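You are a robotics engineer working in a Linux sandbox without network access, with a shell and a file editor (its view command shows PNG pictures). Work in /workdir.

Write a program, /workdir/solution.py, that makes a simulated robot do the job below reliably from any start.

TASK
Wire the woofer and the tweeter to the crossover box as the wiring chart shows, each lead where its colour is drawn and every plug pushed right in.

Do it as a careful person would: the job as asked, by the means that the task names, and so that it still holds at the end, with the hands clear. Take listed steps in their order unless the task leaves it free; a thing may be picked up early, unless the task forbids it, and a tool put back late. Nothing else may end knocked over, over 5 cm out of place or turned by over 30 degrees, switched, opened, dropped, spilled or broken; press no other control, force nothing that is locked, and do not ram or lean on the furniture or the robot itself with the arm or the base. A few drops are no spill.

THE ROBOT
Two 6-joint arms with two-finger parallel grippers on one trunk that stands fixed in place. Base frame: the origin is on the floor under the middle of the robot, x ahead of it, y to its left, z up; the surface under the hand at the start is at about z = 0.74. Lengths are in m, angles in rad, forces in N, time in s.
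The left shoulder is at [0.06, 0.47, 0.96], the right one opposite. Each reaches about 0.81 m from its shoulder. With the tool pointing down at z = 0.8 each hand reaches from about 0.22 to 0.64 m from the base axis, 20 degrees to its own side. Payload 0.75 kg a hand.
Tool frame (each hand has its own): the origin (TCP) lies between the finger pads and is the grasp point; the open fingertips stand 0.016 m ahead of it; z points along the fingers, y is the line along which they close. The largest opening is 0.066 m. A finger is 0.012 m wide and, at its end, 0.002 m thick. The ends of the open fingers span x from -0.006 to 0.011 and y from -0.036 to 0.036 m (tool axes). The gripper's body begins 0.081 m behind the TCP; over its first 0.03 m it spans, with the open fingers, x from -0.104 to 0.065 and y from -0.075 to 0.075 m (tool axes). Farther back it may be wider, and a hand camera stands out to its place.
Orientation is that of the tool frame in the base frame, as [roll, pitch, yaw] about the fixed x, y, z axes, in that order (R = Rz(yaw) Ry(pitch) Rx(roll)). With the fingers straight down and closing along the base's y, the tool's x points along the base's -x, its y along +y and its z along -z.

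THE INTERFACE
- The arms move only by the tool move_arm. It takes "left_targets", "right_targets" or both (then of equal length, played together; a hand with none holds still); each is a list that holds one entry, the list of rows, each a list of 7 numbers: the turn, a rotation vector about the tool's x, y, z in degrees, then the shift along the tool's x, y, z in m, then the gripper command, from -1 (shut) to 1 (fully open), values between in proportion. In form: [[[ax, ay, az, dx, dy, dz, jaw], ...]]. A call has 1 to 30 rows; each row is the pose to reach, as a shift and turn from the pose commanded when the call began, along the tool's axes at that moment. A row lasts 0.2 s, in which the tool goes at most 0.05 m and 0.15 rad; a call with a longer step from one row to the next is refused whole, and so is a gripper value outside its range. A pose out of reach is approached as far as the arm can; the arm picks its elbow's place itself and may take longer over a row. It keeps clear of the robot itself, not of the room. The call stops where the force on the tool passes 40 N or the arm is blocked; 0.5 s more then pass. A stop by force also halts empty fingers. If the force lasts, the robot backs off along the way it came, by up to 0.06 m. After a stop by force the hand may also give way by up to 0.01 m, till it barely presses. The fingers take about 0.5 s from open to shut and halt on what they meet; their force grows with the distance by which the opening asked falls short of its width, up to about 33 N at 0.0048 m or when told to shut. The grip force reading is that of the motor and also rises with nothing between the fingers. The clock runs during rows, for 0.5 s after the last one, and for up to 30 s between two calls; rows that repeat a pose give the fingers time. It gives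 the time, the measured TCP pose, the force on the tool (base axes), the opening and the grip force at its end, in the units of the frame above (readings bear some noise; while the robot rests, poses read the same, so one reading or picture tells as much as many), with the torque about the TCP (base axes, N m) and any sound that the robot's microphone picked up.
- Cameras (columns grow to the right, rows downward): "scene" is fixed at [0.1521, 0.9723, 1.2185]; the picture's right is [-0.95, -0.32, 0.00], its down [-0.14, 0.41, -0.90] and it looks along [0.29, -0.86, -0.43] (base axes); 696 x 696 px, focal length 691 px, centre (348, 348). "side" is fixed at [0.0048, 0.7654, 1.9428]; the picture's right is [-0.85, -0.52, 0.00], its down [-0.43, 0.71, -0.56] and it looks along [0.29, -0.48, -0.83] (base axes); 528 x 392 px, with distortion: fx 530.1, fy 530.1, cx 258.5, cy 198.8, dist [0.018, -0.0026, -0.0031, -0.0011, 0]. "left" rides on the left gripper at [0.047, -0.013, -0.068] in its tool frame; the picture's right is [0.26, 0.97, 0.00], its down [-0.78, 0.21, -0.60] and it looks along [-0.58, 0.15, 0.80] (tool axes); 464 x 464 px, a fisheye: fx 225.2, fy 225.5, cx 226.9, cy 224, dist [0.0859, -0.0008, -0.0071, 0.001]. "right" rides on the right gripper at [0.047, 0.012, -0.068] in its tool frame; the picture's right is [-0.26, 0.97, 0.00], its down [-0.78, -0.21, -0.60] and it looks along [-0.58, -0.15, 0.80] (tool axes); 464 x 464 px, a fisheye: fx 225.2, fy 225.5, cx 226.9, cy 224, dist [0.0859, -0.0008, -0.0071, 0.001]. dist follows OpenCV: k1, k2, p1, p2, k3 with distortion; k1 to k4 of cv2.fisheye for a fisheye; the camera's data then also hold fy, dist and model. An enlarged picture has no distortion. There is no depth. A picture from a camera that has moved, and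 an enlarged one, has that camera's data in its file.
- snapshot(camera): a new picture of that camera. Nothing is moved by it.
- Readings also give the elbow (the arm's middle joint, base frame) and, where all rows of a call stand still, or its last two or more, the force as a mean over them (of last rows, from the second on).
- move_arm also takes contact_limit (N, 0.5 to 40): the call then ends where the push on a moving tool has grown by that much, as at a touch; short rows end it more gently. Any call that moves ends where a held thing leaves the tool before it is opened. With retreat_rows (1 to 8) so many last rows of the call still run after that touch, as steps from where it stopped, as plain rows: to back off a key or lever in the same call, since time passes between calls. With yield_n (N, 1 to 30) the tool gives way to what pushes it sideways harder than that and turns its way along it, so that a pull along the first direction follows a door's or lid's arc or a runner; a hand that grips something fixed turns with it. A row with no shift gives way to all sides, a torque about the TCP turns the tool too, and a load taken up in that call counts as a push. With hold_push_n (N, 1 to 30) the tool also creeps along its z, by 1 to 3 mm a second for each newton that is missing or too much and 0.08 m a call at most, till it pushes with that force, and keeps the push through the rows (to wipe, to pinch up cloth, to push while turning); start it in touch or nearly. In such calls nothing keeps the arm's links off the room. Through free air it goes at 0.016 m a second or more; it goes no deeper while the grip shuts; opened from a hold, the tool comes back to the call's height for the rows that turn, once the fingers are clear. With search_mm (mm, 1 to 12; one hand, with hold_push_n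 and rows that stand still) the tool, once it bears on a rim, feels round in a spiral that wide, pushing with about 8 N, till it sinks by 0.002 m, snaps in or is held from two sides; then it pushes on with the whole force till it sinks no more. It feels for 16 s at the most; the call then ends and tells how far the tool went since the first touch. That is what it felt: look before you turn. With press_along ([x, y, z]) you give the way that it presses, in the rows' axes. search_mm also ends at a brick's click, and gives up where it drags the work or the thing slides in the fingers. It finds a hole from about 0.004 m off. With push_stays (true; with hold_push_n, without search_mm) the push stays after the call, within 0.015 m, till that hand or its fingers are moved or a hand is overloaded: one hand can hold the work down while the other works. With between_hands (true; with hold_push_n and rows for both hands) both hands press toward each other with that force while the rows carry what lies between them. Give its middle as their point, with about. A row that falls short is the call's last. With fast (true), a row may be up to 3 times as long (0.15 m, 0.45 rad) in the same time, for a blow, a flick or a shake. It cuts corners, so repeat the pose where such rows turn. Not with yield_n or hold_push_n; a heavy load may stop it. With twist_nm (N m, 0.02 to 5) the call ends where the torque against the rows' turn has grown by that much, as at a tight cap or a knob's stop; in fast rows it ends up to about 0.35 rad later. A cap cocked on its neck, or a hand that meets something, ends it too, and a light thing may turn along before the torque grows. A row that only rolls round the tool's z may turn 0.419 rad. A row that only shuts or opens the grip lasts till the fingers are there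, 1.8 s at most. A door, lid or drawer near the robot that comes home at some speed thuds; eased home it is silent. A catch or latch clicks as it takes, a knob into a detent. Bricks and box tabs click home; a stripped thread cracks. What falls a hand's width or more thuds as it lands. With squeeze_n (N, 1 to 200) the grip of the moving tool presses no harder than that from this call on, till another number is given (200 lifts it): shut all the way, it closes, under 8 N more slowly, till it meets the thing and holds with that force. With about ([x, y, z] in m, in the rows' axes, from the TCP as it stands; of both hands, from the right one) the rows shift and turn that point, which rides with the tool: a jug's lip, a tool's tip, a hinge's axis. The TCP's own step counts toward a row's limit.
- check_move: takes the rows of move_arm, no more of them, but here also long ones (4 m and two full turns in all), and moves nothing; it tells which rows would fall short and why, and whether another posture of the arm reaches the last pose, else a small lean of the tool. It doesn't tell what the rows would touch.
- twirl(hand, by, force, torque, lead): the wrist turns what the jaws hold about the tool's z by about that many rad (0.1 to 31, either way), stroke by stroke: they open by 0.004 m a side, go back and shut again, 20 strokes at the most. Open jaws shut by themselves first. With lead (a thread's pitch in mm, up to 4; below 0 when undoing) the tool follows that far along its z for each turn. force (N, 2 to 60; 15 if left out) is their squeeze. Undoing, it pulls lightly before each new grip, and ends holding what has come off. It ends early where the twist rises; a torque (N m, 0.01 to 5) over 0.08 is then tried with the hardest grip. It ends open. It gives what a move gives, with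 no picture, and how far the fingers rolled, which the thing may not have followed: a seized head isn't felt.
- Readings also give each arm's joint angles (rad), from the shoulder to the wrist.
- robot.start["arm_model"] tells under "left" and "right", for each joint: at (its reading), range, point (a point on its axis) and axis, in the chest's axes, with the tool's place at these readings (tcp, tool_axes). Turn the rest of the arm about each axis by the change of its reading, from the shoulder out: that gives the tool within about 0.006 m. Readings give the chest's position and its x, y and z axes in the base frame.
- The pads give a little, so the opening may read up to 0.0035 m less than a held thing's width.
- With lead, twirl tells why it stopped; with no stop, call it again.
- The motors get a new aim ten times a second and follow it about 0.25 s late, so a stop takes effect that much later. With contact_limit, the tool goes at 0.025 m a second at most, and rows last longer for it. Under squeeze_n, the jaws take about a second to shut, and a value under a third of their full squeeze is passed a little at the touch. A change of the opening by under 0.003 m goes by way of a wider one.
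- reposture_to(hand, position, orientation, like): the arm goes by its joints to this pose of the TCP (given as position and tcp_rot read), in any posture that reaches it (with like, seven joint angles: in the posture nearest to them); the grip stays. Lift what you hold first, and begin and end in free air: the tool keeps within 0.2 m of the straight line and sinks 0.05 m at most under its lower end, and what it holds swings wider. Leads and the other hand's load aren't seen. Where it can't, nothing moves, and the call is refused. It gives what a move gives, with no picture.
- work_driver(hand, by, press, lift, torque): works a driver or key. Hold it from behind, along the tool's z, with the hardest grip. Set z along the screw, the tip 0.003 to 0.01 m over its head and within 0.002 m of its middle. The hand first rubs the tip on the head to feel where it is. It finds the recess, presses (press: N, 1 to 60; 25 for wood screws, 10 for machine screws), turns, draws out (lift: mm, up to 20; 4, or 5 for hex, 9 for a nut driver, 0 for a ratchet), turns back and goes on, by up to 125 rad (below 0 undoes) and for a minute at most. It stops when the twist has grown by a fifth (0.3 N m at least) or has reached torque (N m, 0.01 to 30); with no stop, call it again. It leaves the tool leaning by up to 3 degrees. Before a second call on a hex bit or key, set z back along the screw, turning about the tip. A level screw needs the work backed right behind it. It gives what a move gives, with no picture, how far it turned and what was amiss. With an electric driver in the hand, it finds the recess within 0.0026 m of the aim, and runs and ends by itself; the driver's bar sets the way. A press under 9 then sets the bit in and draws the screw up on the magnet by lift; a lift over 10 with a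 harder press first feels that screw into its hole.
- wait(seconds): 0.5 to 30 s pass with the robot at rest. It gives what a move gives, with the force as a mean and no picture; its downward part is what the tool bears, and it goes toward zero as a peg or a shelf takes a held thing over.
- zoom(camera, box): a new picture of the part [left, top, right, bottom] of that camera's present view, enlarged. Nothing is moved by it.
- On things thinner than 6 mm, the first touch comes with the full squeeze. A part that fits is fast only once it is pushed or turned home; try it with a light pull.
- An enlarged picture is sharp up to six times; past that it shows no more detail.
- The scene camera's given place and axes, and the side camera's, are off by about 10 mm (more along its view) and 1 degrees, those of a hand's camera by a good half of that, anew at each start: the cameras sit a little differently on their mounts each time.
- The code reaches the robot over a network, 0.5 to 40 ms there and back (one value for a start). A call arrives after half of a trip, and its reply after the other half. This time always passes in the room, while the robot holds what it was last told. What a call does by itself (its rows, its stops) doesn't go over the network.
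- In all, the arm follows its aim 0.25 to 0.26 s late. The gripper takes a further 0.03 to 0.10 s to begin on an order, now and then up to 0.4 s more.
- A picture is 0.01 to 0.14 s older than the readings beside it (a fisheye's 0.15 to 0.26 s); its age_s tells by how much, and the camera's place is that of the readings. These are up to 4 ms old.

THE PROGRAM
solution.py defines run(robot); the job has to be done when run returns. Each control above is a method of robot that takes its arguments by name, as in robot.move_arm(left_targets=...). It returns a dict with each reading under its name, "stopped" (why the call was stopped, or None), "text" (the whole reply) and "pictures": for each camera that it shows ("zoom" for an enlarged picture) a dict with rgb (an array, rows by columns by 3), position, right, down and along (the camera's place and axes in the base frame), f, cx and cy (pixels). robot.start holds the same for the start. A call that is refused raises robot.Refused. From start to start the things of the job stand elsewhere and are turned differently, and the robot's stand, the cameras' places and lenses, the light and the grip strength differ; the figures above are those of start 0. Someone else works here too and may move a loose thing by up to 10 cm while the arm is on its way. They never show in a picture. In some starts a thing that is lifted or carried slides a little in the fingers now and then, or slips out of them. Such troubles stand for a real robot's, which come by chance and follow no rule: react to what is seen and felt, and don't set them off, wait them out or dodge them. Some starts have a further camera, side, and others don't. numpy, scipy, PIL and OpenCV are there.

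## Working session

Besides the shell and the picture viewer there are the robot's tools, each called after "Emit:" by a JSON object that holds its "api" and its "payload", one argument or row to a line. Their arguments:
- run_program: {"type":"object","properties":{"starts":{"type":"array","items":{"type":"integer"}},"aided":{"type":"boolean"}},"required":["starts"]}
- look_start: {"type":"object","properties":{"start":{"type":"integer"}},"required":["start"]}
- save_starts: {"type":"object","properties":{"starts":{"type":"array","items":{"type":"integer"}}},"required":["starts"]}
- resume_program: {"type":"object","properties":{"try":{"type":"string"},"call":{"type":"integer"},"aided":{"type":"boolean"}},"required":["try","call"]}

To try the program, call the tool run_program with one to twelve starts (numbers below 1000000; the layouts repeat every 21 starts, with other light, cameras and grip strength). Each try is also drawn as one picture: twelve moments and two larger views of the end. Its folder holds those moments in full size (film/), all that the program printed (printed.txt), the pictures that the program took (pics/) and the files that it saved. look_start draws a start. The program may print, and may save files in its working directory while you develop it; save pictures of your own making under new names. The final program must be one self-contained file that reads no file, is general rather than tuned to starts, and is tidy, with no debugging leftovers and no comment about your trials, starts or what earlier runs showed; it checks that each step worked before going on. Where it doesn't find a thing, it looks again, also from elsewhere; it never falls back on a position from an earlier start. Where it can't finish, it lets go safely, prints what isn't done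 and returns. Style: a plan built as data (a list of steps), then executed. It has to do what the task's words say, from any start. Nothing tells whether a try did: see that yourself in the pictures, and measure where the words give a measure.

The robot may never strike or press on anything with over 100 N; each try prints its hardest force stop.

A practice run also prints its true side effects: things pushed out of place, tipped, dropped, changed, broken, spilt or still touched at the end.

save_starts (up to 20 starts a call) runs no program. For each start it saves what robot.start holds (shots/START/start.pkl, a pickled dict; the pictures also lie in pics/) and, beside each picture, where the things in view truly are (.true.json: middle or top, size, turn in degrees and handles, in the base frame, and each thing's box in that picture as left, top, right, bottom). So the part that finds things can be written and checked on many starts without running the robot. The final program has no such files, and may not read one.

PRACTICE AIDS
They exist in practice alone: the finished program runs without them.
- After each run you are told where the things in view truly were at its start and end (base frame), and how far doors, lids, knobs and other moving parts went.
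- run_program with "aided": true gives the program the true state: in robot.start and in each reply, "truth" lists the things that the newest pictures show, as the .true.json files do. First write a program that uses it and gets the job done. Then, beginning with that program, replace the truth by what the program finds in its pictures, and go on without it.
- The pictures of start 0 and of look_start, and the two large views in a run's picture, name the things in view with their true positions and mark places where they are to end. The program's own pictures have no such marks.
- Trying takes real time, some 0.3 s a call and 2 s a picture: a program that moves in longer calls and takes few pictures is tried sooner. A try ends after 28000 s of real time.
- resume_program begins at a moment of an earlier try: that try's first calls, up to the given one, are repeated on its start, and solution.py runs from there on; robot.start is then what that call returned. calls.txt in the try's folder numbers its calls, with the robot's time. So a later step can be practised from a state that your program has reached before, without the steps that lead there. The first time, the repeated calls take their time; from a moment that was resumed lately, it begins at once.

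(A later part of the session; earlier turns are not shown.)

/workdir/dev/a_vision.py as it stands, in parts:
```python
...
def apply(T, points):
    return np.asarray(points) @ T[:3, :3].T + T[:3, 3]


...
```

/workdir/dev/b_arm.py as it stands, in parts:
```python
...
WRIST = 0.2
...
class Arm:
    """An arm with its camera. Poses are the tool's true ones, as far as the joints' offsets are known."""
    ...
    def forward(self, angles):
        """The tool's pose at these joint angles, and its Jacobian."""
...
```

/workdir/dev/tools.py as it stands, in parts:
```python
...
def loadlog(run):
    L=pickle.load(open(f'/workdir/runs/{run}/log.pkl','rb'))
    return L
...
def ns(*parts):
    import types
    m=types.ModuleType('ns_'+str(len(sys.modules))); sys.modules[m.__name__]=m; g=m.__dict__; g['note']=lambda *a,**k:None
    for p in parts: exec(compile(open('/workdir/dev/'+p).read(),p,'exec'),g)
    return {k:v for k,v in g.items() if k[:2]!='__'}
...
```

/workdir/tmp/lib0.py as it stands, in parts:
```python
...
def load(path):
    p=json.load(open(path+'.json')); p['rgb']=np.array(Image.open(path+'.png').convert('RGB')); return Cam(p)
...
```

View /workdir/tmp/m.jpg

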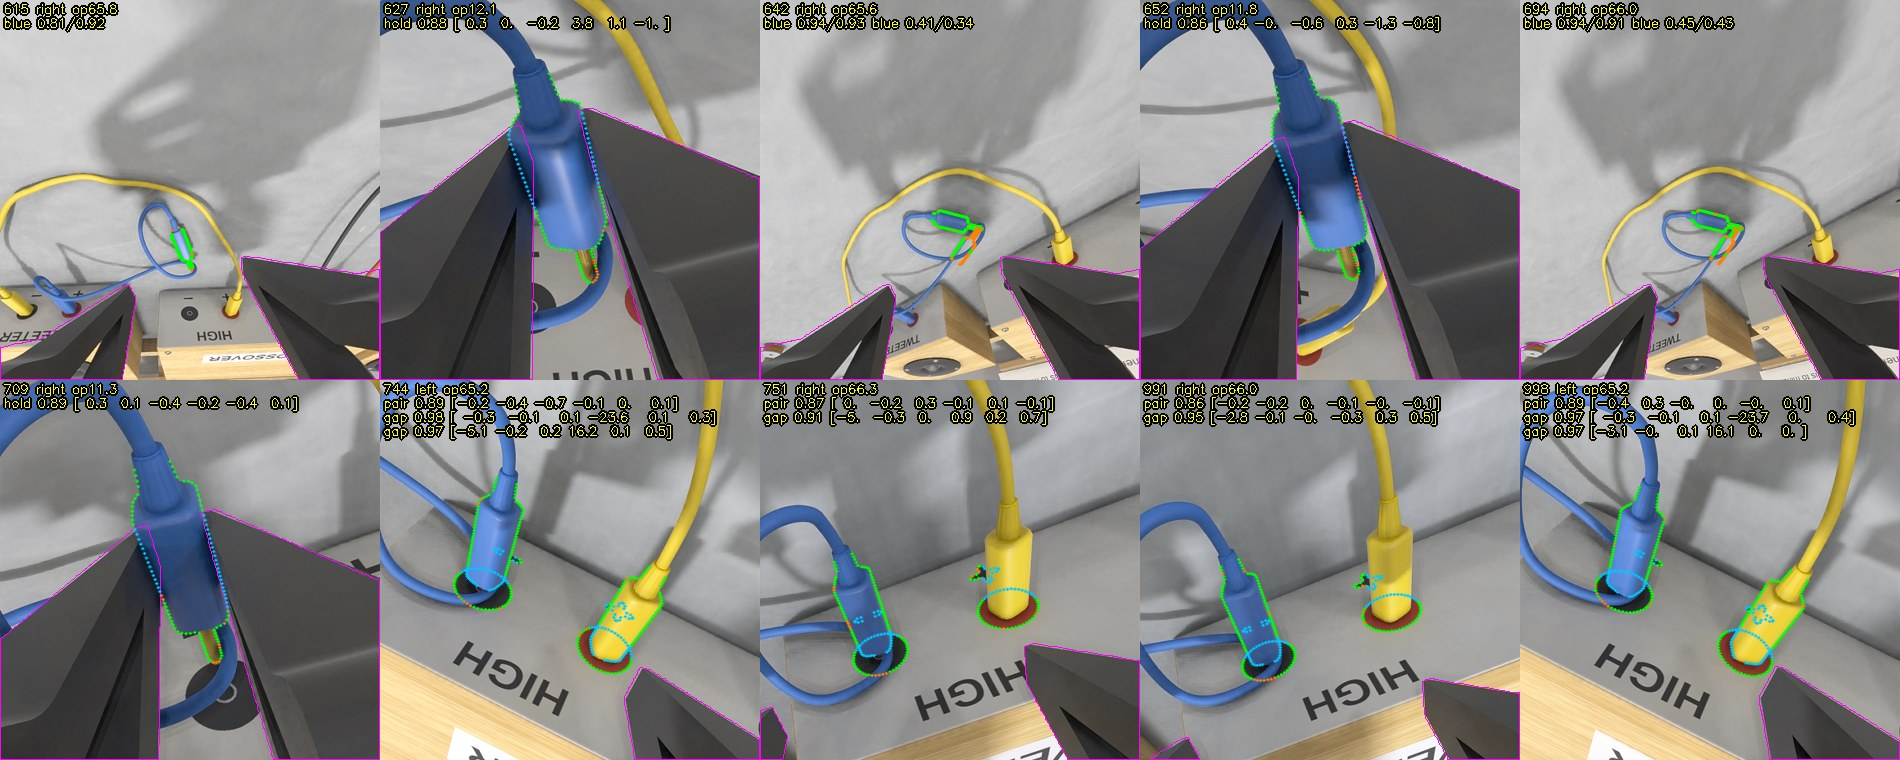

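```bash
cd /workdir/dev; cat > gr.py <<'EOF'
"""gr.py RUN first last: moves in detail"""
from tools import *
run=sys.argv[1]; L=loadlog(run); a,b=int(sys.argv[2]),int(sys.argv[3]); F=None
for e in L:
    if e['kind']=='send': F=e['reply'][e['side']+'_wrist_force']; op=e['reply'][e['side']+'_grip_width']
    if not a<=e['call']<=b: continue
    if e['kind']=='go': print(e['call'],'go',(e['goal'][:3,3]*1000).round(),'off',((e['tool'][:3,3]-e['goal'][:3,3])*1000).round(1),'F',F,'op',round(op*1000,1))
    if e['kind']=='fit' and e['what'] in('follow','hold'): print(e['call'],e['what'],f"{e['share']:.2f}",(e['pose'][:3,3]*1000).round(1),round(np.degrees(np.arctan2(e['pose'][1,0],e['pose'][0,0]))))
    if e['kind']=='trouble': print(e['call'],e['text'])
EOF
python3 gr.py 016_start27 354 366; for r in 23 34 39; do python3 tl.py 016_start$r | grep -B3 TROUBLE; done
```

```text
354 go [464. -44. 829.] off [ 4.5 -2.6  5.7] F [1.2, -2.7, 1.5] op 3.0
355 go [489. -62. 778.] off [-1.9  0.5 -0.7] F [-7.0, 9.6, 2.6] op 3.0
357 follow 0.97 [500.9 -70.4 747.1] -23
358 go [489. -62. 773.] off [ 0.7  0.1 -0.1] F [-7.0, 9.4, 1.6] op 25.0
359 go [496. -67. 759.] off [ 5.2 -5.3 27.7] F [-5.8, 5.8, 1.0] op 25.0
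360 follow 0.98 [501.4 -70.5 747.6] -23
361 go [497. -67. 759.] off [ 4.8 -9.9 33.9] F [-5.6, 7.8, 1.5] op 25.0
362 follow 0.99 [501.1 -70.7 747.5] -23
363 go [496. -68. 759.] off [ 4.7 -5.3 23.6] F [0.5, -0.8, 0.0] op 25.0
364 follow 0.97 [501.  -70.5 747.6] -23
365 the blue plug in HIGH -: the fingers have missed the blue plug
    290 gap 6  0.96 [-0.   0.2  0.   9.7  0.1 -0.5]
290 t=423 the yellow plug in tweeter -
    294 hold right cost 1.33 lean 0 pitch 26 skew 24 op 25 at [446.  26.] -38
    307 TROUBLE the yellow plug in tweeter -: the fingers have missed the yellow plug
    260 gap 6  1.00 [-0.1  0.2 -0.   1.3  0.  -0.5]
260 t=379 the yellow plug in HIGH +
    265 hold left cost 0.58 lean -20 pitch 26 skew 0 op 25 at [472. 103.] 25
    274 TROUBLE the yellow plug in HIGH +: the left hand bears on something
276 t=409 the yellow plug in HIGH +
    278 hold left cost 0.08 lean 0 pitch 16 skew 0 op 25 at [472. 102.] 24
    285 TROUBLE the yellow plug in HIGH +: the left hand bears on something
    132 gap 1  0.92 [-0.   0.1  0.   1.4 -0.2  0.5]
132 t=232 the red plug in LOW +
    134 hold left cost 0.10 lean -0 pitch 16 skew 0 op 25 at [425. 289.] 9
    143 TROUBLE the red plug in LOW +: the left hand bears on something
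```

```bash
cd /workdir/dev; python3 - <<'EOF'
from tools import *
from types import SimpleNamespace as S
g=ns('a_vision.py','b_arm.py'); globals().update(g)
np.set_printoptions(precision=3)
st=pickle.load(open('/workdir/shots/6/start.pkl','rb'))
A=Arm(S(start=st),'left'); print(A.limits.T, A.zero, A.points, sep='\n')
for el in np.arange(-0.4,1.2,0.15):
    T=A.forward(np.array([0,0.8,el,0,1.0,0]))[0]; print(round(el,2),round(np.linalg.norm(apply(T,(0,0,-WRIST))-A.points[1]),4),end='; ')
print()
for run,a,b in (('016_start27',354,364),('016_start23',295,307)):
  L=loadlog(run)
  for e in L:
    if a<=e['call']<=b and e['kind']=='go':
        print(e['call'],'want',e['want'],'read',e['read'],'lag',e['lag'],'sag',e['sag'],'off z',((e['tool']-e['goal'])[2,3]*1000).round(1))
    if a<=e['call']<=b and e['kind']=='send' and 'short' in e['reply']['text']: print(e['reply']['text'][:300])
EOF
python3 gr.py 016_start34 266 286; python3 gr.py 016_start39 135 144
```

```text
[[-3.054 -1.815  0.035 -3.054 -1.833 -3.054]
 [ 3.054  1.222  3.107  3.054  2.199  3.054]]
[ 0.224 -0.024  1.701 -0.001  1.477  0.221]
[[0.06  0.47  0.912]
 [0.06  0.47  0.96 ]
 [0.111 0.458 1.262]
 [0.305 0.414 1.24 ]
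 [0.402 0.392 1.23 ]
 [0.401 0.392 1.125]]
-0.4 0.5788; -0.25 0.5905; -0.1 0.5989; 0.05 0.6039; 0.2 0.6056; 0.35 0.6038; 0.5 0.5986; 0.65 0.5901; 0.8 0.5782; 0.95 0.5631; 1.1 0.5448; 
354 want [ 0.952  0.906  1.001 -0.248  0.764  0.505] read [ 0.949  0.909  0.98  -0.247  0.766  0.501] lag [ 0.001  0.003  0.009  0.003 -0.006  0.003] sag [ 0.003 -0.014  0.002  0.005 -0.002  0.001] off z 5.7
355 want [ 0.935  1.135  0.721 -0.223  0.81   0.463] read [ 0.938  1.129  0.735 -0.232  0.805  0.475] lag [-0.002  0.009 -0.019  0.016  0.006 -0.013] sag [ 0.    -0.008 -0.012  0.014  0.003 -0.011] off z -0.7
358 want [ 0.936  1.15   0.706 -0.228  0.81   0.473] read [ 0.934  1.157  0.692 -0.218  0.821  0.456] lag [ 0.     0.003 -0.005  0.005 -0.005  0.003] sag [ 0.003 -0.014  0.002  0.004 -0.008  0.005] off z -0.1
359 want [ 0.932  1.236  0.58  -0.216  0.849  0.454] read [ 0.929  1.196  0.58  -0.213  0.848  0.451] lag [ 0.003 -0.004 -0.006  0.002 -0.004  0.006] sag [ 0.005 -0.022  0.001  0.    -0.008  0.008] off z 27.7
361 want [ 0.932  1.24   0.571 -0.217  0.854  0.456] read [ 0.935  1.208  0.538 -0.219  0.87   0.456] lag [ 0.003 -0.016  0.027 -0.    -0.021  0.01 ] sag [ 0.001 -0.034  0.034  0.002 -0.025  0.008] off z 33.9
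363 want [ 0.932  1.24   0.571 -0.217  0.854  0.457] read [ 0.933  1.208  0.57  -0.224  0.851  0.463] lag [-0.002 -0.016  0.042  0.011 -0.025  0.004] sag [ 0.001 -0.033  0.035  0.009 -0.022  0.002] off z 23.6
295 want [ 1.089  1.032  0.592 -0.417  1.467  1.414] read [ 1.102  1.053  0.565 -0.436  1.484  1.431] lag [ 0.002 -0.003  0.016 -0.006 -0.012  0.001] sag [-0.001 -0.019  0.023 -0.005 -0.014  0.003] off z -2.5
296 want [ 1.089  1.062  0.655 -0.425  1.382  1.455] read [ 1.091  1.054  0.666 -0.427  1.379  1.456] lag [-0.005  0.005  0.019 -0.001 -0.013  0.003] sag [-0.002 -0.011  0.013 -0.002 -0.011  0.002] off z 1.9
297 want [ 1.048  1.18   0.592 -0.428  1.316  1.443] read [ 1.046  1.178  0.599 -0.429  1.306  1.444] lag [-0.002  0.006 -0.001 -0.004 -0.003 -0.001] sag [ 0.    -0.01   0.005 -0.002 -0.001  0.   ] off z -1.1
300 want [ 1.043  1.173  0.622 -0.431  1.289  1.442] read [ 1.043  1.187  0.616 -0.429  1.293  1.444] lag [-0.002 -0.039  0.017 -0.006 -0.007  0.   ] sag [ 0.    -0.023  0.011 -0.004 -0.005 -0.001] off z -6.5
301 want [ 1.032  1.215  0.585 -0.431  1.28   1.434] read [ 1.031  1.198  0.563 -0.431  1.287  1.421] lag [-0.001 -0.007  0.026 -0.006 -0.015  0.01 ] sag [ 0.002 -0.023  0.032 -0.005 -0.012  0.012] off z 17.3
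303 want [ 1.031  1.216  0.584 -0.432  1.285  1.443] read [ 1.031  1.199  0.601 -0.431  1.282  1.447] lag [-0.    -0.007  0.022 -0.007 -0.012  0.009] sag [ 0.002 -0.023  0.015 -0.005 -0.01   0.008] off z 4.9
305 want [ 1.031  1.215  0.587 -0.432  1.283  1.442] read [ 1.033  1.201  0.572 -0.431  1.292  1.442] lag [ 0.003 -0.01   0.023 -0.008 -0.016  0.006] sag [ 0.001 -0.026  0.027 -0.006 -0.018  0.007] off z 12.6
266 go [437.  86. 829.] off [-0.7 -0.4  0.8] F [1.0, -1.9, 1.7] op 2.2
267 go [460.  97. 778.] off [ 0.9 -0.5  0.5] F [-3.3, 4.4, 1.8] op 2.2
269 follow 0.99 [471.6 102.4 745.8] 25
270 go [462.  98. 773.] off [ 0.6 -4.6  4.8] F [-2.6, 0.3, 3.1] op 25.0
271 go [468. 101. 759.] off [-1.9 -8.5  8.6] F [-7.3, 0.1, 12.1] op 24.7
272 follow 1.00 [472.  101.9 745.6] 25
274 the yellow plug in HIGH +: the left hand bears on something
276 go [457.  96. 865.] off [  3.4   9.3 -11.1] F [0.1, 0.7, -3.1] op 25.2
277 go [452.  93. 861.] off [-0.4  4.9 -4.1] F [-0.7, 0.4, 1.6] op 65.2
279 go [452.  93. 828.] off [-0.3 -0.9  1.1] F [0.5, -1.2, 1.5] op 2.8
280 go [465.  99. 777.] off [-0.2 -3.2  0.2] F [-6.0, 2.9, 3.0] op 2.9
282 follow 0.98 [471.5 101.9 746.2] 24
283 go [466.  99. 772.] off [ 1.1 -6.   4.8] F [6.7, -10.7, 4.9] op 23.6
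285 the yellow plug in HIGH +: the left hand bears on something
135 go [403. 286. 828.] off [0.2 0.6 1.3] F [1.2, -0.5, 2.1] op 2.1
136 go [418. 288. 777.] off [ 1.5 -1.5  0.6] F [-1.8, 0.9, 1.8] op 2.1
138 follow 0.99 [424.4 288.  747.3] 10
139 go [419. 287. 772.] off [-0.1  0.7  0.3] F [-0.1, 0.4, 0.7] op 25.3
140 go [423. 288. 758.] off [ 0.9 -1.3  3. ] F [-4.7, 2.2, 6.6] op 24.6
141 follow 0.99 [424.6 288.1 747.1] 10
143 the red plug in LOW +: the left hand bears on something
```

```bash
cd /workdir/dev; cat t17.py; python3 t17.py $(ls ../runs | grep ^016) 2>&1 | cut -c1-220 | head -60; python3 - <<'EOF'
from tools import *
np.set_printoptions(precision=3)
for r in sorted(os.listdir('../runs')):
    if r[:3]=='016':
        for e in loadlog(r):
            if e['kind']=='pairs': print(r,e['offsets'][0],e['offsets'][1])
EOF
```

```text
"""jumps of things between truths"""
from tools import *
for run in sys.argv[1:]:
    L=loadlog(run); last={}; print(run)
    for e in L:
        tr=e.get('truth') if e['kind'] in('look','send','end') else None
        if e['kind']=='step' and e['what']=='begin' and 'plug' in e['name']: print('   --',e['call'],e['name'])
        if not tr: continue
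        for o in tr:
            n=o['name']
            if 'centre' not in o or 'plug' in n: continue
            p=np.array(o['centre'])
            if 'nut' in n: continue
            if n in last and np.linalg.norm(p-last[n][0])>0.02: print('  ',last[n][1],'->',e['call'],n,(last[n][0]*1000).round(),(p*1000).round())
            last[n]=p,e['call']
016_start23
   -- 45 the red plug in woofer +
   58 -> 59 red test lead [386. 447. 755.] [400. 422. 790.]
   59 -> 60 red test lead [400. 422. 790.] [420. 420. 795.]
   61 -> 62 red test lead [420. 420. 795.] [411. 409. 752.]
   -- 89 the black plug in LOW -
   101 -> 102 black test lead [323. 235. 755.] [381. 182. 790.]
   102 -> 103 black test lead [381. 182. 790.] [413. 160. 789.]
   104 -> 105 black test lead [413. 160. 789.] [397. 163. 755.]
   -- 130 the black plug in woofer -
   142 -> 143 black test lead [412. 159. 763.] [438. 262. 789.]
   145 -> 146 black test lead [456. 269. 792.] [442. 258. 759.]
   -- 169 the red plug in LOW +
   179 -> 180 red test lead [455. 422. 745.] [434. 431. 758.]
   181 -> 182 red test lead [434. 431. 758.] [451. 329. 781.]
   184 -> 185 red test lead [467. 322. 783.] [450. 333. 754.]
   -- 208 the yellow plug in HIGH +
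   218 -> 219 yellow test lead [355.  94. 743.] [338.  90. 755.]
   220 -> 221 yellow test lead [338.  90. 755.] [382.  92. 785.]
   221 -> 222 yellow test lead [382.  92. 785.] [417. 111. 784.]
   223 -> 224 yellow test lead [417. 111. 784.] [397. 108. 750.]
   -- 251 the blue plug in tweeter +
   264 -> 265 blue test lead [367. -31. 754.] [400. -52. 788.]
   265 -> 266 blue test lead [400. -52. 788.] [422. -74. 791.]
   267 -> 268 blue test lead [422. -74. 791.] [410. -66. 751.]
   -- 290 the yellow plug in tweeter -
   -- 310 the yellow plug in tweeter -
   322 -> 323 yellow test lead [409. 110. 762.] [417.  79. 759.]
   339 -> 340 yellow test lead [413.  82. 761.] [449. -17. 797.]
   342 -> 343 yellow test lead [466. -22. 796.] [454. -13. 760.]
   -- 366 the blue plug in HIGH -
   379 -> 380 blue test lead [420. -65. 761.] [447. -27. 778.]
   380 -> 381 blue test lead [447. -27. 778.] [464. -14. 781.]
   382 -> 383 blue test lead [464. -14. 781.] [442. -29. 757.]
   394 -> 395 blue test lead [441. -29. 755.] [463. -17. 779.]
   396 -> 397 blue test lead [463. -17. 779.] [442. -29. 757.]
016_start24
   -- 45 the red plug in woofer +
   58 -> 59 red test lead [303. 101. 754.] [347. 179. 785.]
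   59 -> 60 red test lead [347. 179. 785.] [372. 198. 787.]
   61 -> 62 red test lead [372. 198. 787.] [356. 191. 752.]
   -- 84 the red plug in LOW +
   96 -> 97 red test lead [366. 200. 762.] [390. 120. 795.]
   99 -> 100 red test lead [405. 114. 793.] [393. 124. 759.]
   -- 124 the black plug in LOW -
   137 -> 138 black test lead [258. -21. 755.] [318. -35. 793.]
   138 -> 139 black test lead [318. -35. 793.] [355. -53. 790.]
   140 -> 141 black test lead [355. -53. 790.] [338. -45. 754.]
   -- 165 the black plug in woofer -
   180 -> 181 black test lead [348. -45. 761.] [388.  63. 794.]
   183 -> 184 black test lead [405.  68. 795.] [393.  59. 758.]
   -- 207 the yellow plug in HIGH +
   220 -> 221 yellow test lead [ 292. -141.  754.] [ 328. -133.  788.]
   221 -> 222 yellow test lead [ 328. -133.  788.] [ 353. -122.  787.]
   223 -> 224 yellow test lead [ 353. -122.  787.] [ 338. -126.  752.]
   -- 248 the blue plug in HIGH -
   260 -> 261 blue test lead [ 269. -262.  754.] [ 326. -202.  783.]
   261 -> 262 blue test lead [ 326. -202.  783.] [ 355. -191.  783.]
   263 -> 264 blue test lead [ 355. -191.  783.] [ 336. -194.  753.]
   -- 286 the blue plug in tweeter +
016_start23 [-0.002  0.006 -0.007 -0.008  0.006 -0.068] [ 0.017  0.004 -0.001 -0.029 -0.044 -0.022]
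016_start24 [ 0.002  0.004 -0.004 -0.006 -0.017 -0.005] [-0.019 -0.003  0.003  0.044 -0.006  0.019]
016_start25 [-0.021 -0.01   0.011  0.08  -0.045  0.019] [-0.004  0.001  0.001  0.013 -0.031  0.047]
016_start27 [ 0.004 -0.001  0.001 -0.011 -0.027 -0.017] [ 0.005  0.005 -0.007 -0.016 -0.019  0.047]
016_start28 [ 0.003  0.001 -0.002  0.021 -0.017  0.059] [ 0.007  0.    -0.001 -0.03  -0.002 -0.068]
016_start31 [ 0.     0.002 -0.003  0.016  0.     0.038] [-0.011 -0.004  0.01   0.043 -0.012 -0.006]
016_start33 [ 0.011 -0.     0.003 -0.01   0.     0.007] [-0.005 -0.003  0.008  0.006  0.023  0.017]
016_start34 [-0.004  0.002  0.     0.001  0.003  0.043] [-0.01   0.003  0.     0.03  -0.011  0.06 ]
016_start35 [-0.014 -0.003  0.001  0.061 -0.049  0.013] [ 0.007  0.005 -0.001 -0.035 -0.047  0.004]
016_start36 [-0.001  0.003 -0.004  0.013 -0.011  0.077] [-0.013  0.003 -0.003  0.016  0.002  0.02 ]
016_start38 [-0.031 -0.007  0.009  0.044  0.036 -0.013] [ 0.028  0.002  0.003 -0.033 -0.05  -0.002]
016_start39 [ 0.01  -0.002  0.001  0.031 -0.047  0.002] [-0.     0.    -0.    -0.036  0.026 -0.035]
```

```bash
cd /workdir/dev; ls; wc -l *.py | tail -40; cat build.sh; cat b_arm.py
```

```text
a_vision.py
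b_arm.py
build.sh
c_bench.py
d_job.py
gr.py
lay.py
mkstate.py
old
s_state.py
show.py
t1.py
t10.py
t11.py
t12.py
t13.py
t14.py
t15.py
t16.py
t17.py
t18.py
t19.py
t2.py
t20.py
t21.py
t3.py
t4.py
t5.py
t6.py
t7.py
t8.py
t9.py
tl.py
tools.py
tr.py
x_exp1.py
x_exp2.py
x_exp3.py
z_dev.py
   521 a_vision.py
   200 b_arm.py
   154 c_bench.py
   572 d_job.py
     9 gr.py
    36 lay.py
    36 mkstate.py
    15 s_state.py
    28 show.py
    20 t1.py
    36 t10.py
    14 t11.py
    17 t12.py
    10 t13.py
    19 t14.py
    22 t15.py
    28 t16.py
    15 t17.py
    11 t18.py
    27 t19.py
    15 t2.py
    25 t20.py
    23 t21.py
    28 t3.py
    24 t4.py
    26 t5.py
    23 t6.py
    27 t7.py
    15 t8.py
    20 t9.py
    33 tl.py
    50 tools.py
    15 tr.py
    31 x_exp1.py
    51 x_exp2.py
    40 x_exp3.py
    51 z_dev.py
  2287 total
#!/bin/bash
cd /workdir/dev; cat "$@" z_dev.py > ../solution.py; python3 -c "import ast;ast.parse(open('../solution.py').read())"


# ---------------------------------------------------------------- an arm

JOINTS = [0, 1, 3, 4, 5, 6]
FRICTION = np.array([2.5, 16, 6.5, 2, 3, 2]) * 1e-3
FULL_OPENING = 66 * MM
WRIST = 0.2
HAND_DOWN = np.diag([-1.0, 1, -1, 1])


def hand_pose(position, yaw=0.0, pitch=0.0, lean=0.0):
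    """The fingers down, then pitched ahead, leant about the heading, and turned to it."""
    return level(position, yaw) @ pose(turn=(lean, 0, 0)) @ pose(turn=(0, -pitch, 0)) @ HAND_DOWN


def shifted(T, by):
    return pose(by) @ T


def drawn_up(tool, height):
    """The tool, drawn back along its fingers till it is that much higher."""
    return tool @ pose((0, 0, height / tool[2, 2]))


def jaw_for(opening):
    return float(min(1, 2 * opening / FULL_OPENING - 1))


def between(start, goal, pace, turn_pace):
    """Even steps from start (left out) to goal."""
    shift, turn = goal[:3, 3] - start[:3, 3], turn_of(inv(start) @ goal)
    count = max(1, int(np.ceil(max(np.linalg.norm(shift) / pace, np.linalg.norm(turn) / turn_pace))))
    return [shifted(start @ pose(turn=turn * k / count), shift * k / count) for k in range(1, count + 1)]


class Arm:
    """An arm with its camera. Poses are the tool's true ones, as far as the joints' offsets are known."""

    def __init__(self, robot, side):
        self.robot, self.side = robot, side
        self.outward = 1 if side == "left" else -1
        model, chest = robot.start["arm_model"][side], np.array(robot.start["chest position"])
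        self.zero = np.array(model["at"])[JOINTS]
        self.limits = np.array(model["range"])[JOINTS]
        self.points = np.array(model["point"])[JOINTS] + chest
        self.axes = unit(np.array(model["axis"])[JOINTS])
        self.tool_zero = pose(model["tcp"] + chest, Rotation.from_matrix(np.transpose(model["tool_axes"])).as_rotvec())
        turn = Rotation.from_euler("xyz", [-36.6, 0, 90 - 14.8 * self.outward], degrees=True)
        self.mount = pose(MM * np.array([47.4, -12.5 * self.outward, -67.5]), turn.as_rotvec())
        self.lens = View(robot.start["pictures"][side], np.eye(4))
        self.offsets = np.zeros(6)
        self.sag = np.zeros(6)
        self.friction = FRICTION.copy()
        self.heading = np.zeros(6)
        self.jaw = 1.0
        self.take(robot.start)
        self.command = self.read_pose

    def forward(self, angles):
        """The tool's pose at these joint angles, and its Jacobian."""
        T, axes, points = np.eye(4), [], []
        for axis, point, angle in zip(self.axes, self.points, angles - self.zero):
            axes.append(T[:3, :3] @ axis)
            points.append(apply(T, point))
            link = pose(turn=axis * angle)
            link[:3, 3] = point - link[:3, :3] @ point
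            T = T @ link
        T = T @ self.tool_zero
        return T, np.r_[np.cross(axes, T[:3, 3] - points).T, np.transpose(axes)]

    def inverse(self, goal, angles):
        """The joint angles for a pose, sought from the given ones."""
        for _ in range(30):
            T, slope = self.forward(angles)
            miss = np.r_[goal[:3, 3] - T[:3, 3], turn_of(goal @ inv(T))]
            if np.abs(miss).max() < 1e-5:
                break
            step = np.linalg.solve(slope.T @ slope + 1e-5 * np.eye(6), slope.T @ miss)
            angles = angles + step / max(1, np.abs(step).max() / 0.4)
        return angles

    def take(self, reply):
        self.reply = reply
        turn = Rotation.from_euler("xyz", reply[self.side + "_tcp_rot"])
        self.read_pose = pose(reply[self.side + "_position"], turn.as_rotvec())
        self.read = self.inverse(self.read_pose, np.array(reply[self.side + "_joint angles"])[JOINTS])
        self.opening = reply[self.side + "_grip_width"]

    @property
    def tool(self):
        return self.forward(self.read + self.offsets)[0]

    @property
    def force(self):
        return np.array(self.reply.get(self.side + "_mean force", self.reply[self.side + "_wrist_force"]))

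    def send(self, commands, rest=0):
        """Plays commanded poses, then rests for so many rows."""
        path = [self.command]
        for command in commands:
            path += between(path[-1], command, 0.045, 0.135)
        path = path[1:] + path[-1:] * rest
        for first in range(0, len(path), 30):
            steps = [inv(self.command) @ T for T in path[first:first + 30]]
            rows = [[*(turn_of(T) / DEG).tolist(), *T[:3, 3].tolist(), self.jaw] for T in steps]
            self.take(self.robot.move_arm(**{self.side + "_targets": [rows]}))
            self.command = self.command @ steps[-1]
            note("send", side=self.side, command=self.command, read=self.read, reply=self.reply, n=len(rows))  #DEV
            if self.reply["stopped"]:
                self.command, self.heading = self.read_pose, np.zeros(6)
                raise Trouble(f"the {self.side} arm {self.reply['stopped']}")
            if "out of reach" in self.reply["text"]:
                self.command = self.forward(self.read + self.sag + self.heading * self.friction)[0]
                raise Trouble(f"the {self.side} arm fell short")

    def orders(self, goals, pace):
        """The commands that lead through the goals, each joint led by as much as friction holds it back."""
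        angles, at, commands = self.read + self.offsets, self.tool, []
        for goal in goals:
            for T in between(at, goal, pace, max(3 * pace, 0.03)):
                before, angles = angles, self.inverse(T, angles)
                self.heading = np.where(np.abs(angles - before) > 4e-4, np.sign(angles - before), self.heading)
                led = angles - self.offsets + self.sag + self.heading * self.friction
                commands.append(self.forward(np.clip(led, *(self.limits + (0.03, -0.03)).T))[0])
            at = goal
        return commands

    def go(self, *goals, opening=None, pace=0.03, rest=2, gain=1.0, free=True):
        """Moves along straight lines through the goals, and learns that share of how far the joints lag."""
        if opening is not None:
            self.jaw = jaw_for(opening)
        heading, read = self.heading, self.read
        self.send(self.orders(goals, pace), rest)
        if free and abs(self.force[2]) > 13:
            what = "bears on something" if self.force[2] > 0 else "is held down"
            self.relax(self.sag)
            raise Trouble(f"the {self.side} hand {what}")
        lag = self.inverse(self.command, self.read) - self.read
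        short = (lag - self.sag) * self.heading - self.friction
        if np.abs(self.read - read).max() < 0.03:
            learnt = self.friction + (heading * self.heading < 0) * short * [0.1, 0.4, 0.2, 0.1, 0.1, 0.1]
            self.friction = np.clip(learnt, FRICTION / 2, FRICTION * 1.6)
        self.sag = self.sag + gain * (lag - self.heading * self.friction - self.sag)
        note("go", side=self.side, goal=goals[-1], tool=self.tool, heading=self.heading, lag=lag, friction=self.friction, want=self.inverse(goals[-1], self.read + self.offsets) - self.offsets, read=self.read, sag=self.sag)  #DEV

    def relax(self, sag):
        """Stops pressing: the arm stays where it is, with the sag that it had in free air."""
        self.sag, self.heading = sag, np.zeros(6)
        self.send([self.forward(self.read + sag)[0]], 1)

    def posture(self, goal):
        """The joint angles for a pose, with the elbow up and the wrist bent down."""
        way = apply(goal, (0, 0, -WRIST)) - self.points[1]
        waist = -np.arctan2(way[1], way[0])
        roll = (waist + np.arctan2(-goal[0, 1], goal[1, 1]) + np.pi) % (2 * np.pi) - np.pi
        return self.inverse(goal, np.array([waist, 0.3, 1.5, 0, 1.1, roll]))

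    def strain(self, goal):
        """0 for a pose that the arm takes with ease, over 1 for one that it should not try."""
        stretch = (np.linalg.norm(apply(goal, (0, 0, -WRIST)) - self.points[1]) - 0.55) / 0.045
        if stretch > 1:
            return stretch ** 2
        angles = self.posture(goal)
        room = np.minimum(angles - self.limits[:, 0], self.limits[:, 1] - angles).min()
        return max(0, stretch, (0.5 - angles[4]) / 0.35, (0.3 - room) / 0.2) ** 2

    def travel(self, goal, height, opening=None, rest=2):
        """Goes up to that height, across, and down to the goal, turning the way that the joints can."""
        start = self.tool
        first, last = (shifted(T, (0, 0, max(0, height - T[2, 3]))) for T in (start, goal))
        goals = [first]
        for share in (0.25, 0.5, 0.75):
            T = self.forward((self.read + self.offsets) * (1 - share) + self.posture(last) * share)[0]
            T[:3, 3] = first[:3, 3] * (1 - share) + last[:3, 3] * share
            goals += [T] * bool(np.linalg.norm(turn_of(inv(start) @ goal)) > 0.6)
        goals.append(last)
        if apart(start, last) > 0.1 and goal[2, 3] < height - 0.02:
            self.go(*goals, opening=opening, rest=1)
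            goals = []
        self.go(*goals, goal, opening=opening, rest=rest)

    def grip(self, opening):
        self.jaw = jaw_for(opening)
        self.send([self.command], 2)

    def look(self, at=None, size=0.0):
        """A new view from the hand's camera, enlarged to size about a point if one is given."""
        place = self.tool @ self.mount
        if at is None:
            picture = self.robot.snapshot(camera=self.side)["pictures"][self.side]
        else:
            half = np.clip(self.lens.focal[0] * size / 2 / np.linalg.norm(at - place[:3, 3]), 40, 150)
            middle = np.clip(self.lens.pixels(apply(inv(place), at)), half, len(self.lens.rgb) - half)
            box = np.r_[middle - half, middle + half].round().astype(int).tolist()
            picture = self.robot.zoom(camera=self.side, box=box)["pictures"]["zoom"]
        view = View(picture, place)
        view.hidden += hull_mask(view, finger_solids(self.tool, self.opening), 1)
        note("look", side=self.side, view=view, tool=self.tool, read=self.read, opening=self.opening, mount=self.mount, offsets=self.offsets)  #DEV
        return view
```

```bash
cd /workdir/dev; cat c_bench.py
```

```text
# ---------------------------------------------------------------- the boxes


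def upright(T):
    """The pose of a pair of sockets, set level and at its known height."""
    return level([*T[:2, 3], TABLE + SOCKET_HEIGHT], yaw_of(T))


class Sighting:
    """A pair of sockets as one arm saw it."""

    def __init__(self, arm, fit):
        self.arm, self.read, self.from_tool = arm, arm.read, inv(arm.tool) @ fit.pose
        self.distance = np.linalg.norm(self.from_tool[:3, 3])
        floor = np.diag(np.r_[[0.5 * MM] * 3, [0.15 * DEG] * 3] ** 2)
        self.weight = np.linalg.cholesky(np.linalg.inv(fit.covariance + floor)).T

    @property
    def pose(self):
        return self.arm.forward(self.read + self.arm.offsets)[0] @ self.from_tool


def group_sightings(sightings):
    """The sightings in groups of one pair each, from left to right. The nearest ones found the groups."""
    groups = []
    for sighting in sorted(sightings, key=lambda s: s.distance):
        gaps = [abs(group[0].pose[1, 3] - sighting.pose[1, 3]) for group in groups]
        if min(gaps, default=1) < 0.06:
            groups[np.argmin(gaps)].append(sighting)
        elif min(gaps, default=1) > 0.08 and sighting.distance < 0.33 and len(groups) < 4:
            groups.append([sighting])
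    return sorted(groups, key=lambda group: -group[0].pose[1, 3])


def calibrate(arms, sightings):
    """Sets the joints' offsets so that all sightings agree; gives the pairs from left to right."""
    groups = group_sightings(sightings)
    weights = np.array([s.weight for group in groups for s in group])

    def unpack(x):
        for arm, offsets in zip(arms, x[:12].reshape(2, 6)):
            arm.offsets = offsets
        return [level([px, py, TABLE + SOCKET_HEIGHT], yaw) for px, py, yaw in x[12:].reshape(-1, 3)]

    def misses(x):
        gaps = np.array([inv(pair) @ s.pose for pair, group in zip(unpack(x), groups) for s in group])
        gaps = np.c_[gaps[:, :3, 3], Rotation.from_matrix(gaps[:, :3, :3]).as_rotvec()]
        return np.r_[np.einsum("nij,nj->ni", weights, gaps).ravel(), x[:12] / 0.03]

    first = [arm.offsets for arm in arms] + [[*g[0].pose[:2, 3], yaw_of(g[0].pose)] for g in groups]
    return unpack(least_squares(misses, np.concatenate(first), x_scale=0.01, loss="soft_l1", f_scale=2, ftol=1e-3).x)


# ---------------------------------------------------------------- holds and leads

CABLE_LENGTH = 0.33
AJAR = 25 * MM
SEATED = pose((-FRONT, 0, 0))
HAND_BODY = MM * np.array([[x, side * y, -81] for x, y in ((-104, 25), (-20, 75), (20, 75), (65, 25)) for side in (1, -1)])


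@dataclass
class Hold:
    """How the plug for a socket is taken and held."""
    cost: float
    arm: Arm
    index: int
    taken: np.ndarray  # its pose in the tool frame as meant; plug is that as last seen
    lean: float = 0.0  # its roll in the socket
    skew: float = 0.0  # how far the shutting fingers turn it on the table
    opening: float = AJAR

    def __post_init__(self):
        self.plug = self.taken

    def tool_at(self, plug):
        return plug @ pose(turn=(0, 0, self.skew)) @ inv(self.taken)


def easiest(holds):
    return min(holds, key=lambda hold: hold.cost)


def plug_in_hand(pitch, back=2 * MM):
    """A plug's pose in the frame of a tool that takes it from the table at this pitch, so far behind its middle."""
    pad = np.array([3.4 * MM, 0, 16 * MM - (5.6 * MM - 5.2 * MM * np.sin(pitch)) / np.cos(pitch)])
    return pose(pad) @ inv(hand_pose((-back, 0, 0), pitch=pitch))


def squared_up(plug):
    """A plug's pose in the tool frame once the shut fingers have set it straight."""
    return pose(plug[:3, 3] * [1, 0, 1]) @ inv(hand_pose((0, 0, 0), pitch=np.arctan2(plug[2, 0], -plug[0, 0])))


def lying(T):
    """The pose of a plug, set flat on the table."""
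    return level([*T[:2, 3], TABLE + HALF_WIDTH], yaw_of(T))


def hand_points(tool, opening):
    """Points all over the fingers and the body of a hand."""
    fingers = finger_solids(tool, opening)
    between_corners = [(share * solid[:, None] + (1 - share) * solid[None]).reshape(-1, 3)
                       for solid in fingers[:2] for share in (0.15, 0.3, 0.45)]
    return np.concatenate([*between_corners, *fingers[2:], apply(tool, HAND_BODY)])


def room_by_plugs(points, plugs):
    """The least distance from these points to the barrels of these plugs."""
    gaps = [1.0]
    for plug in plugs:
        x, y, z = apply(inv(plug), points).T
        gaps.append(np.linalg.norm([x - np.clip(x, -0.016, 0.011), y, z], axis=0).min() - HALF_WIDTH)
    return min(gaps)


def lead_line(first, second):
    """Where a lead with its plugs at these poses will lie, seen from above."""
    t = np.linspace(0, 1, 60)[:, None]
    weights = np.c_[(1 - t) ** 3, 3 * t * (1 - t) ** 2, 3 * t ** 2 * (1 - t), t ** 3]
    for bulge in np.arange(0.035, 0.3, 0.005):
        knots = [apply(T, (-back, 0, 0)) for T, back in ((first, 0.025), (first, bulge), (second, bulge), (second, 0.025))]
        cable = weights @ knots
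        if np.linalg.norm(np.diff(cable, axis=0), axis=1).sum() > CABLE_LENGTH - 0.01:
            break
    plugs = [apply(T, np.outer(span(25 * MM, 5 * MM), (1, 0, 0))) for T in (first, second)]
    return np.concatenate([cable, *plugs])[:, :2]


def wiring_order(chart, lies, goals):
    """The sockets in the order in which the leads get least in the way of the plugs still to be taken."""
    ends = {colour: [index for index in range(8) if chart[index] == colour] for colour in COLOURS}

    @cache
    def hindrance(index, colour, placed):
        line = lead_line(*(goals[end] if end in placed else lies[end] for end in ends[colour]))
        nearest = np.linalg.norm(line - lies[index][:2, 3], axis=1).min()
        return np.exp(-(nearest / 0.035) ** 2) if placed else 0.5 * np.exp(-(nearest / 0.015) ** 2)

    @cache
    def best(done):
        choices = []
        for rank, index in enumerate(sorted(set(range(8)) - done)):
            cost = 0.02 * rank + sum(hindrance(index, colour, done & frozenset(ends[colour]))
                                     for colour in COLOURS if colour != chart[index])
            for twin in set(ends[chart[index]]) - done - {index}:
                cost += 3 * max(0, apart(goals[index], lies[twin]) - 0.22)
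            later, order = best(done | {index})
            choices.append((cost + later, [index] + order))
        return min(choices, default=(0, []))

    return best(frozenset())[1]
```

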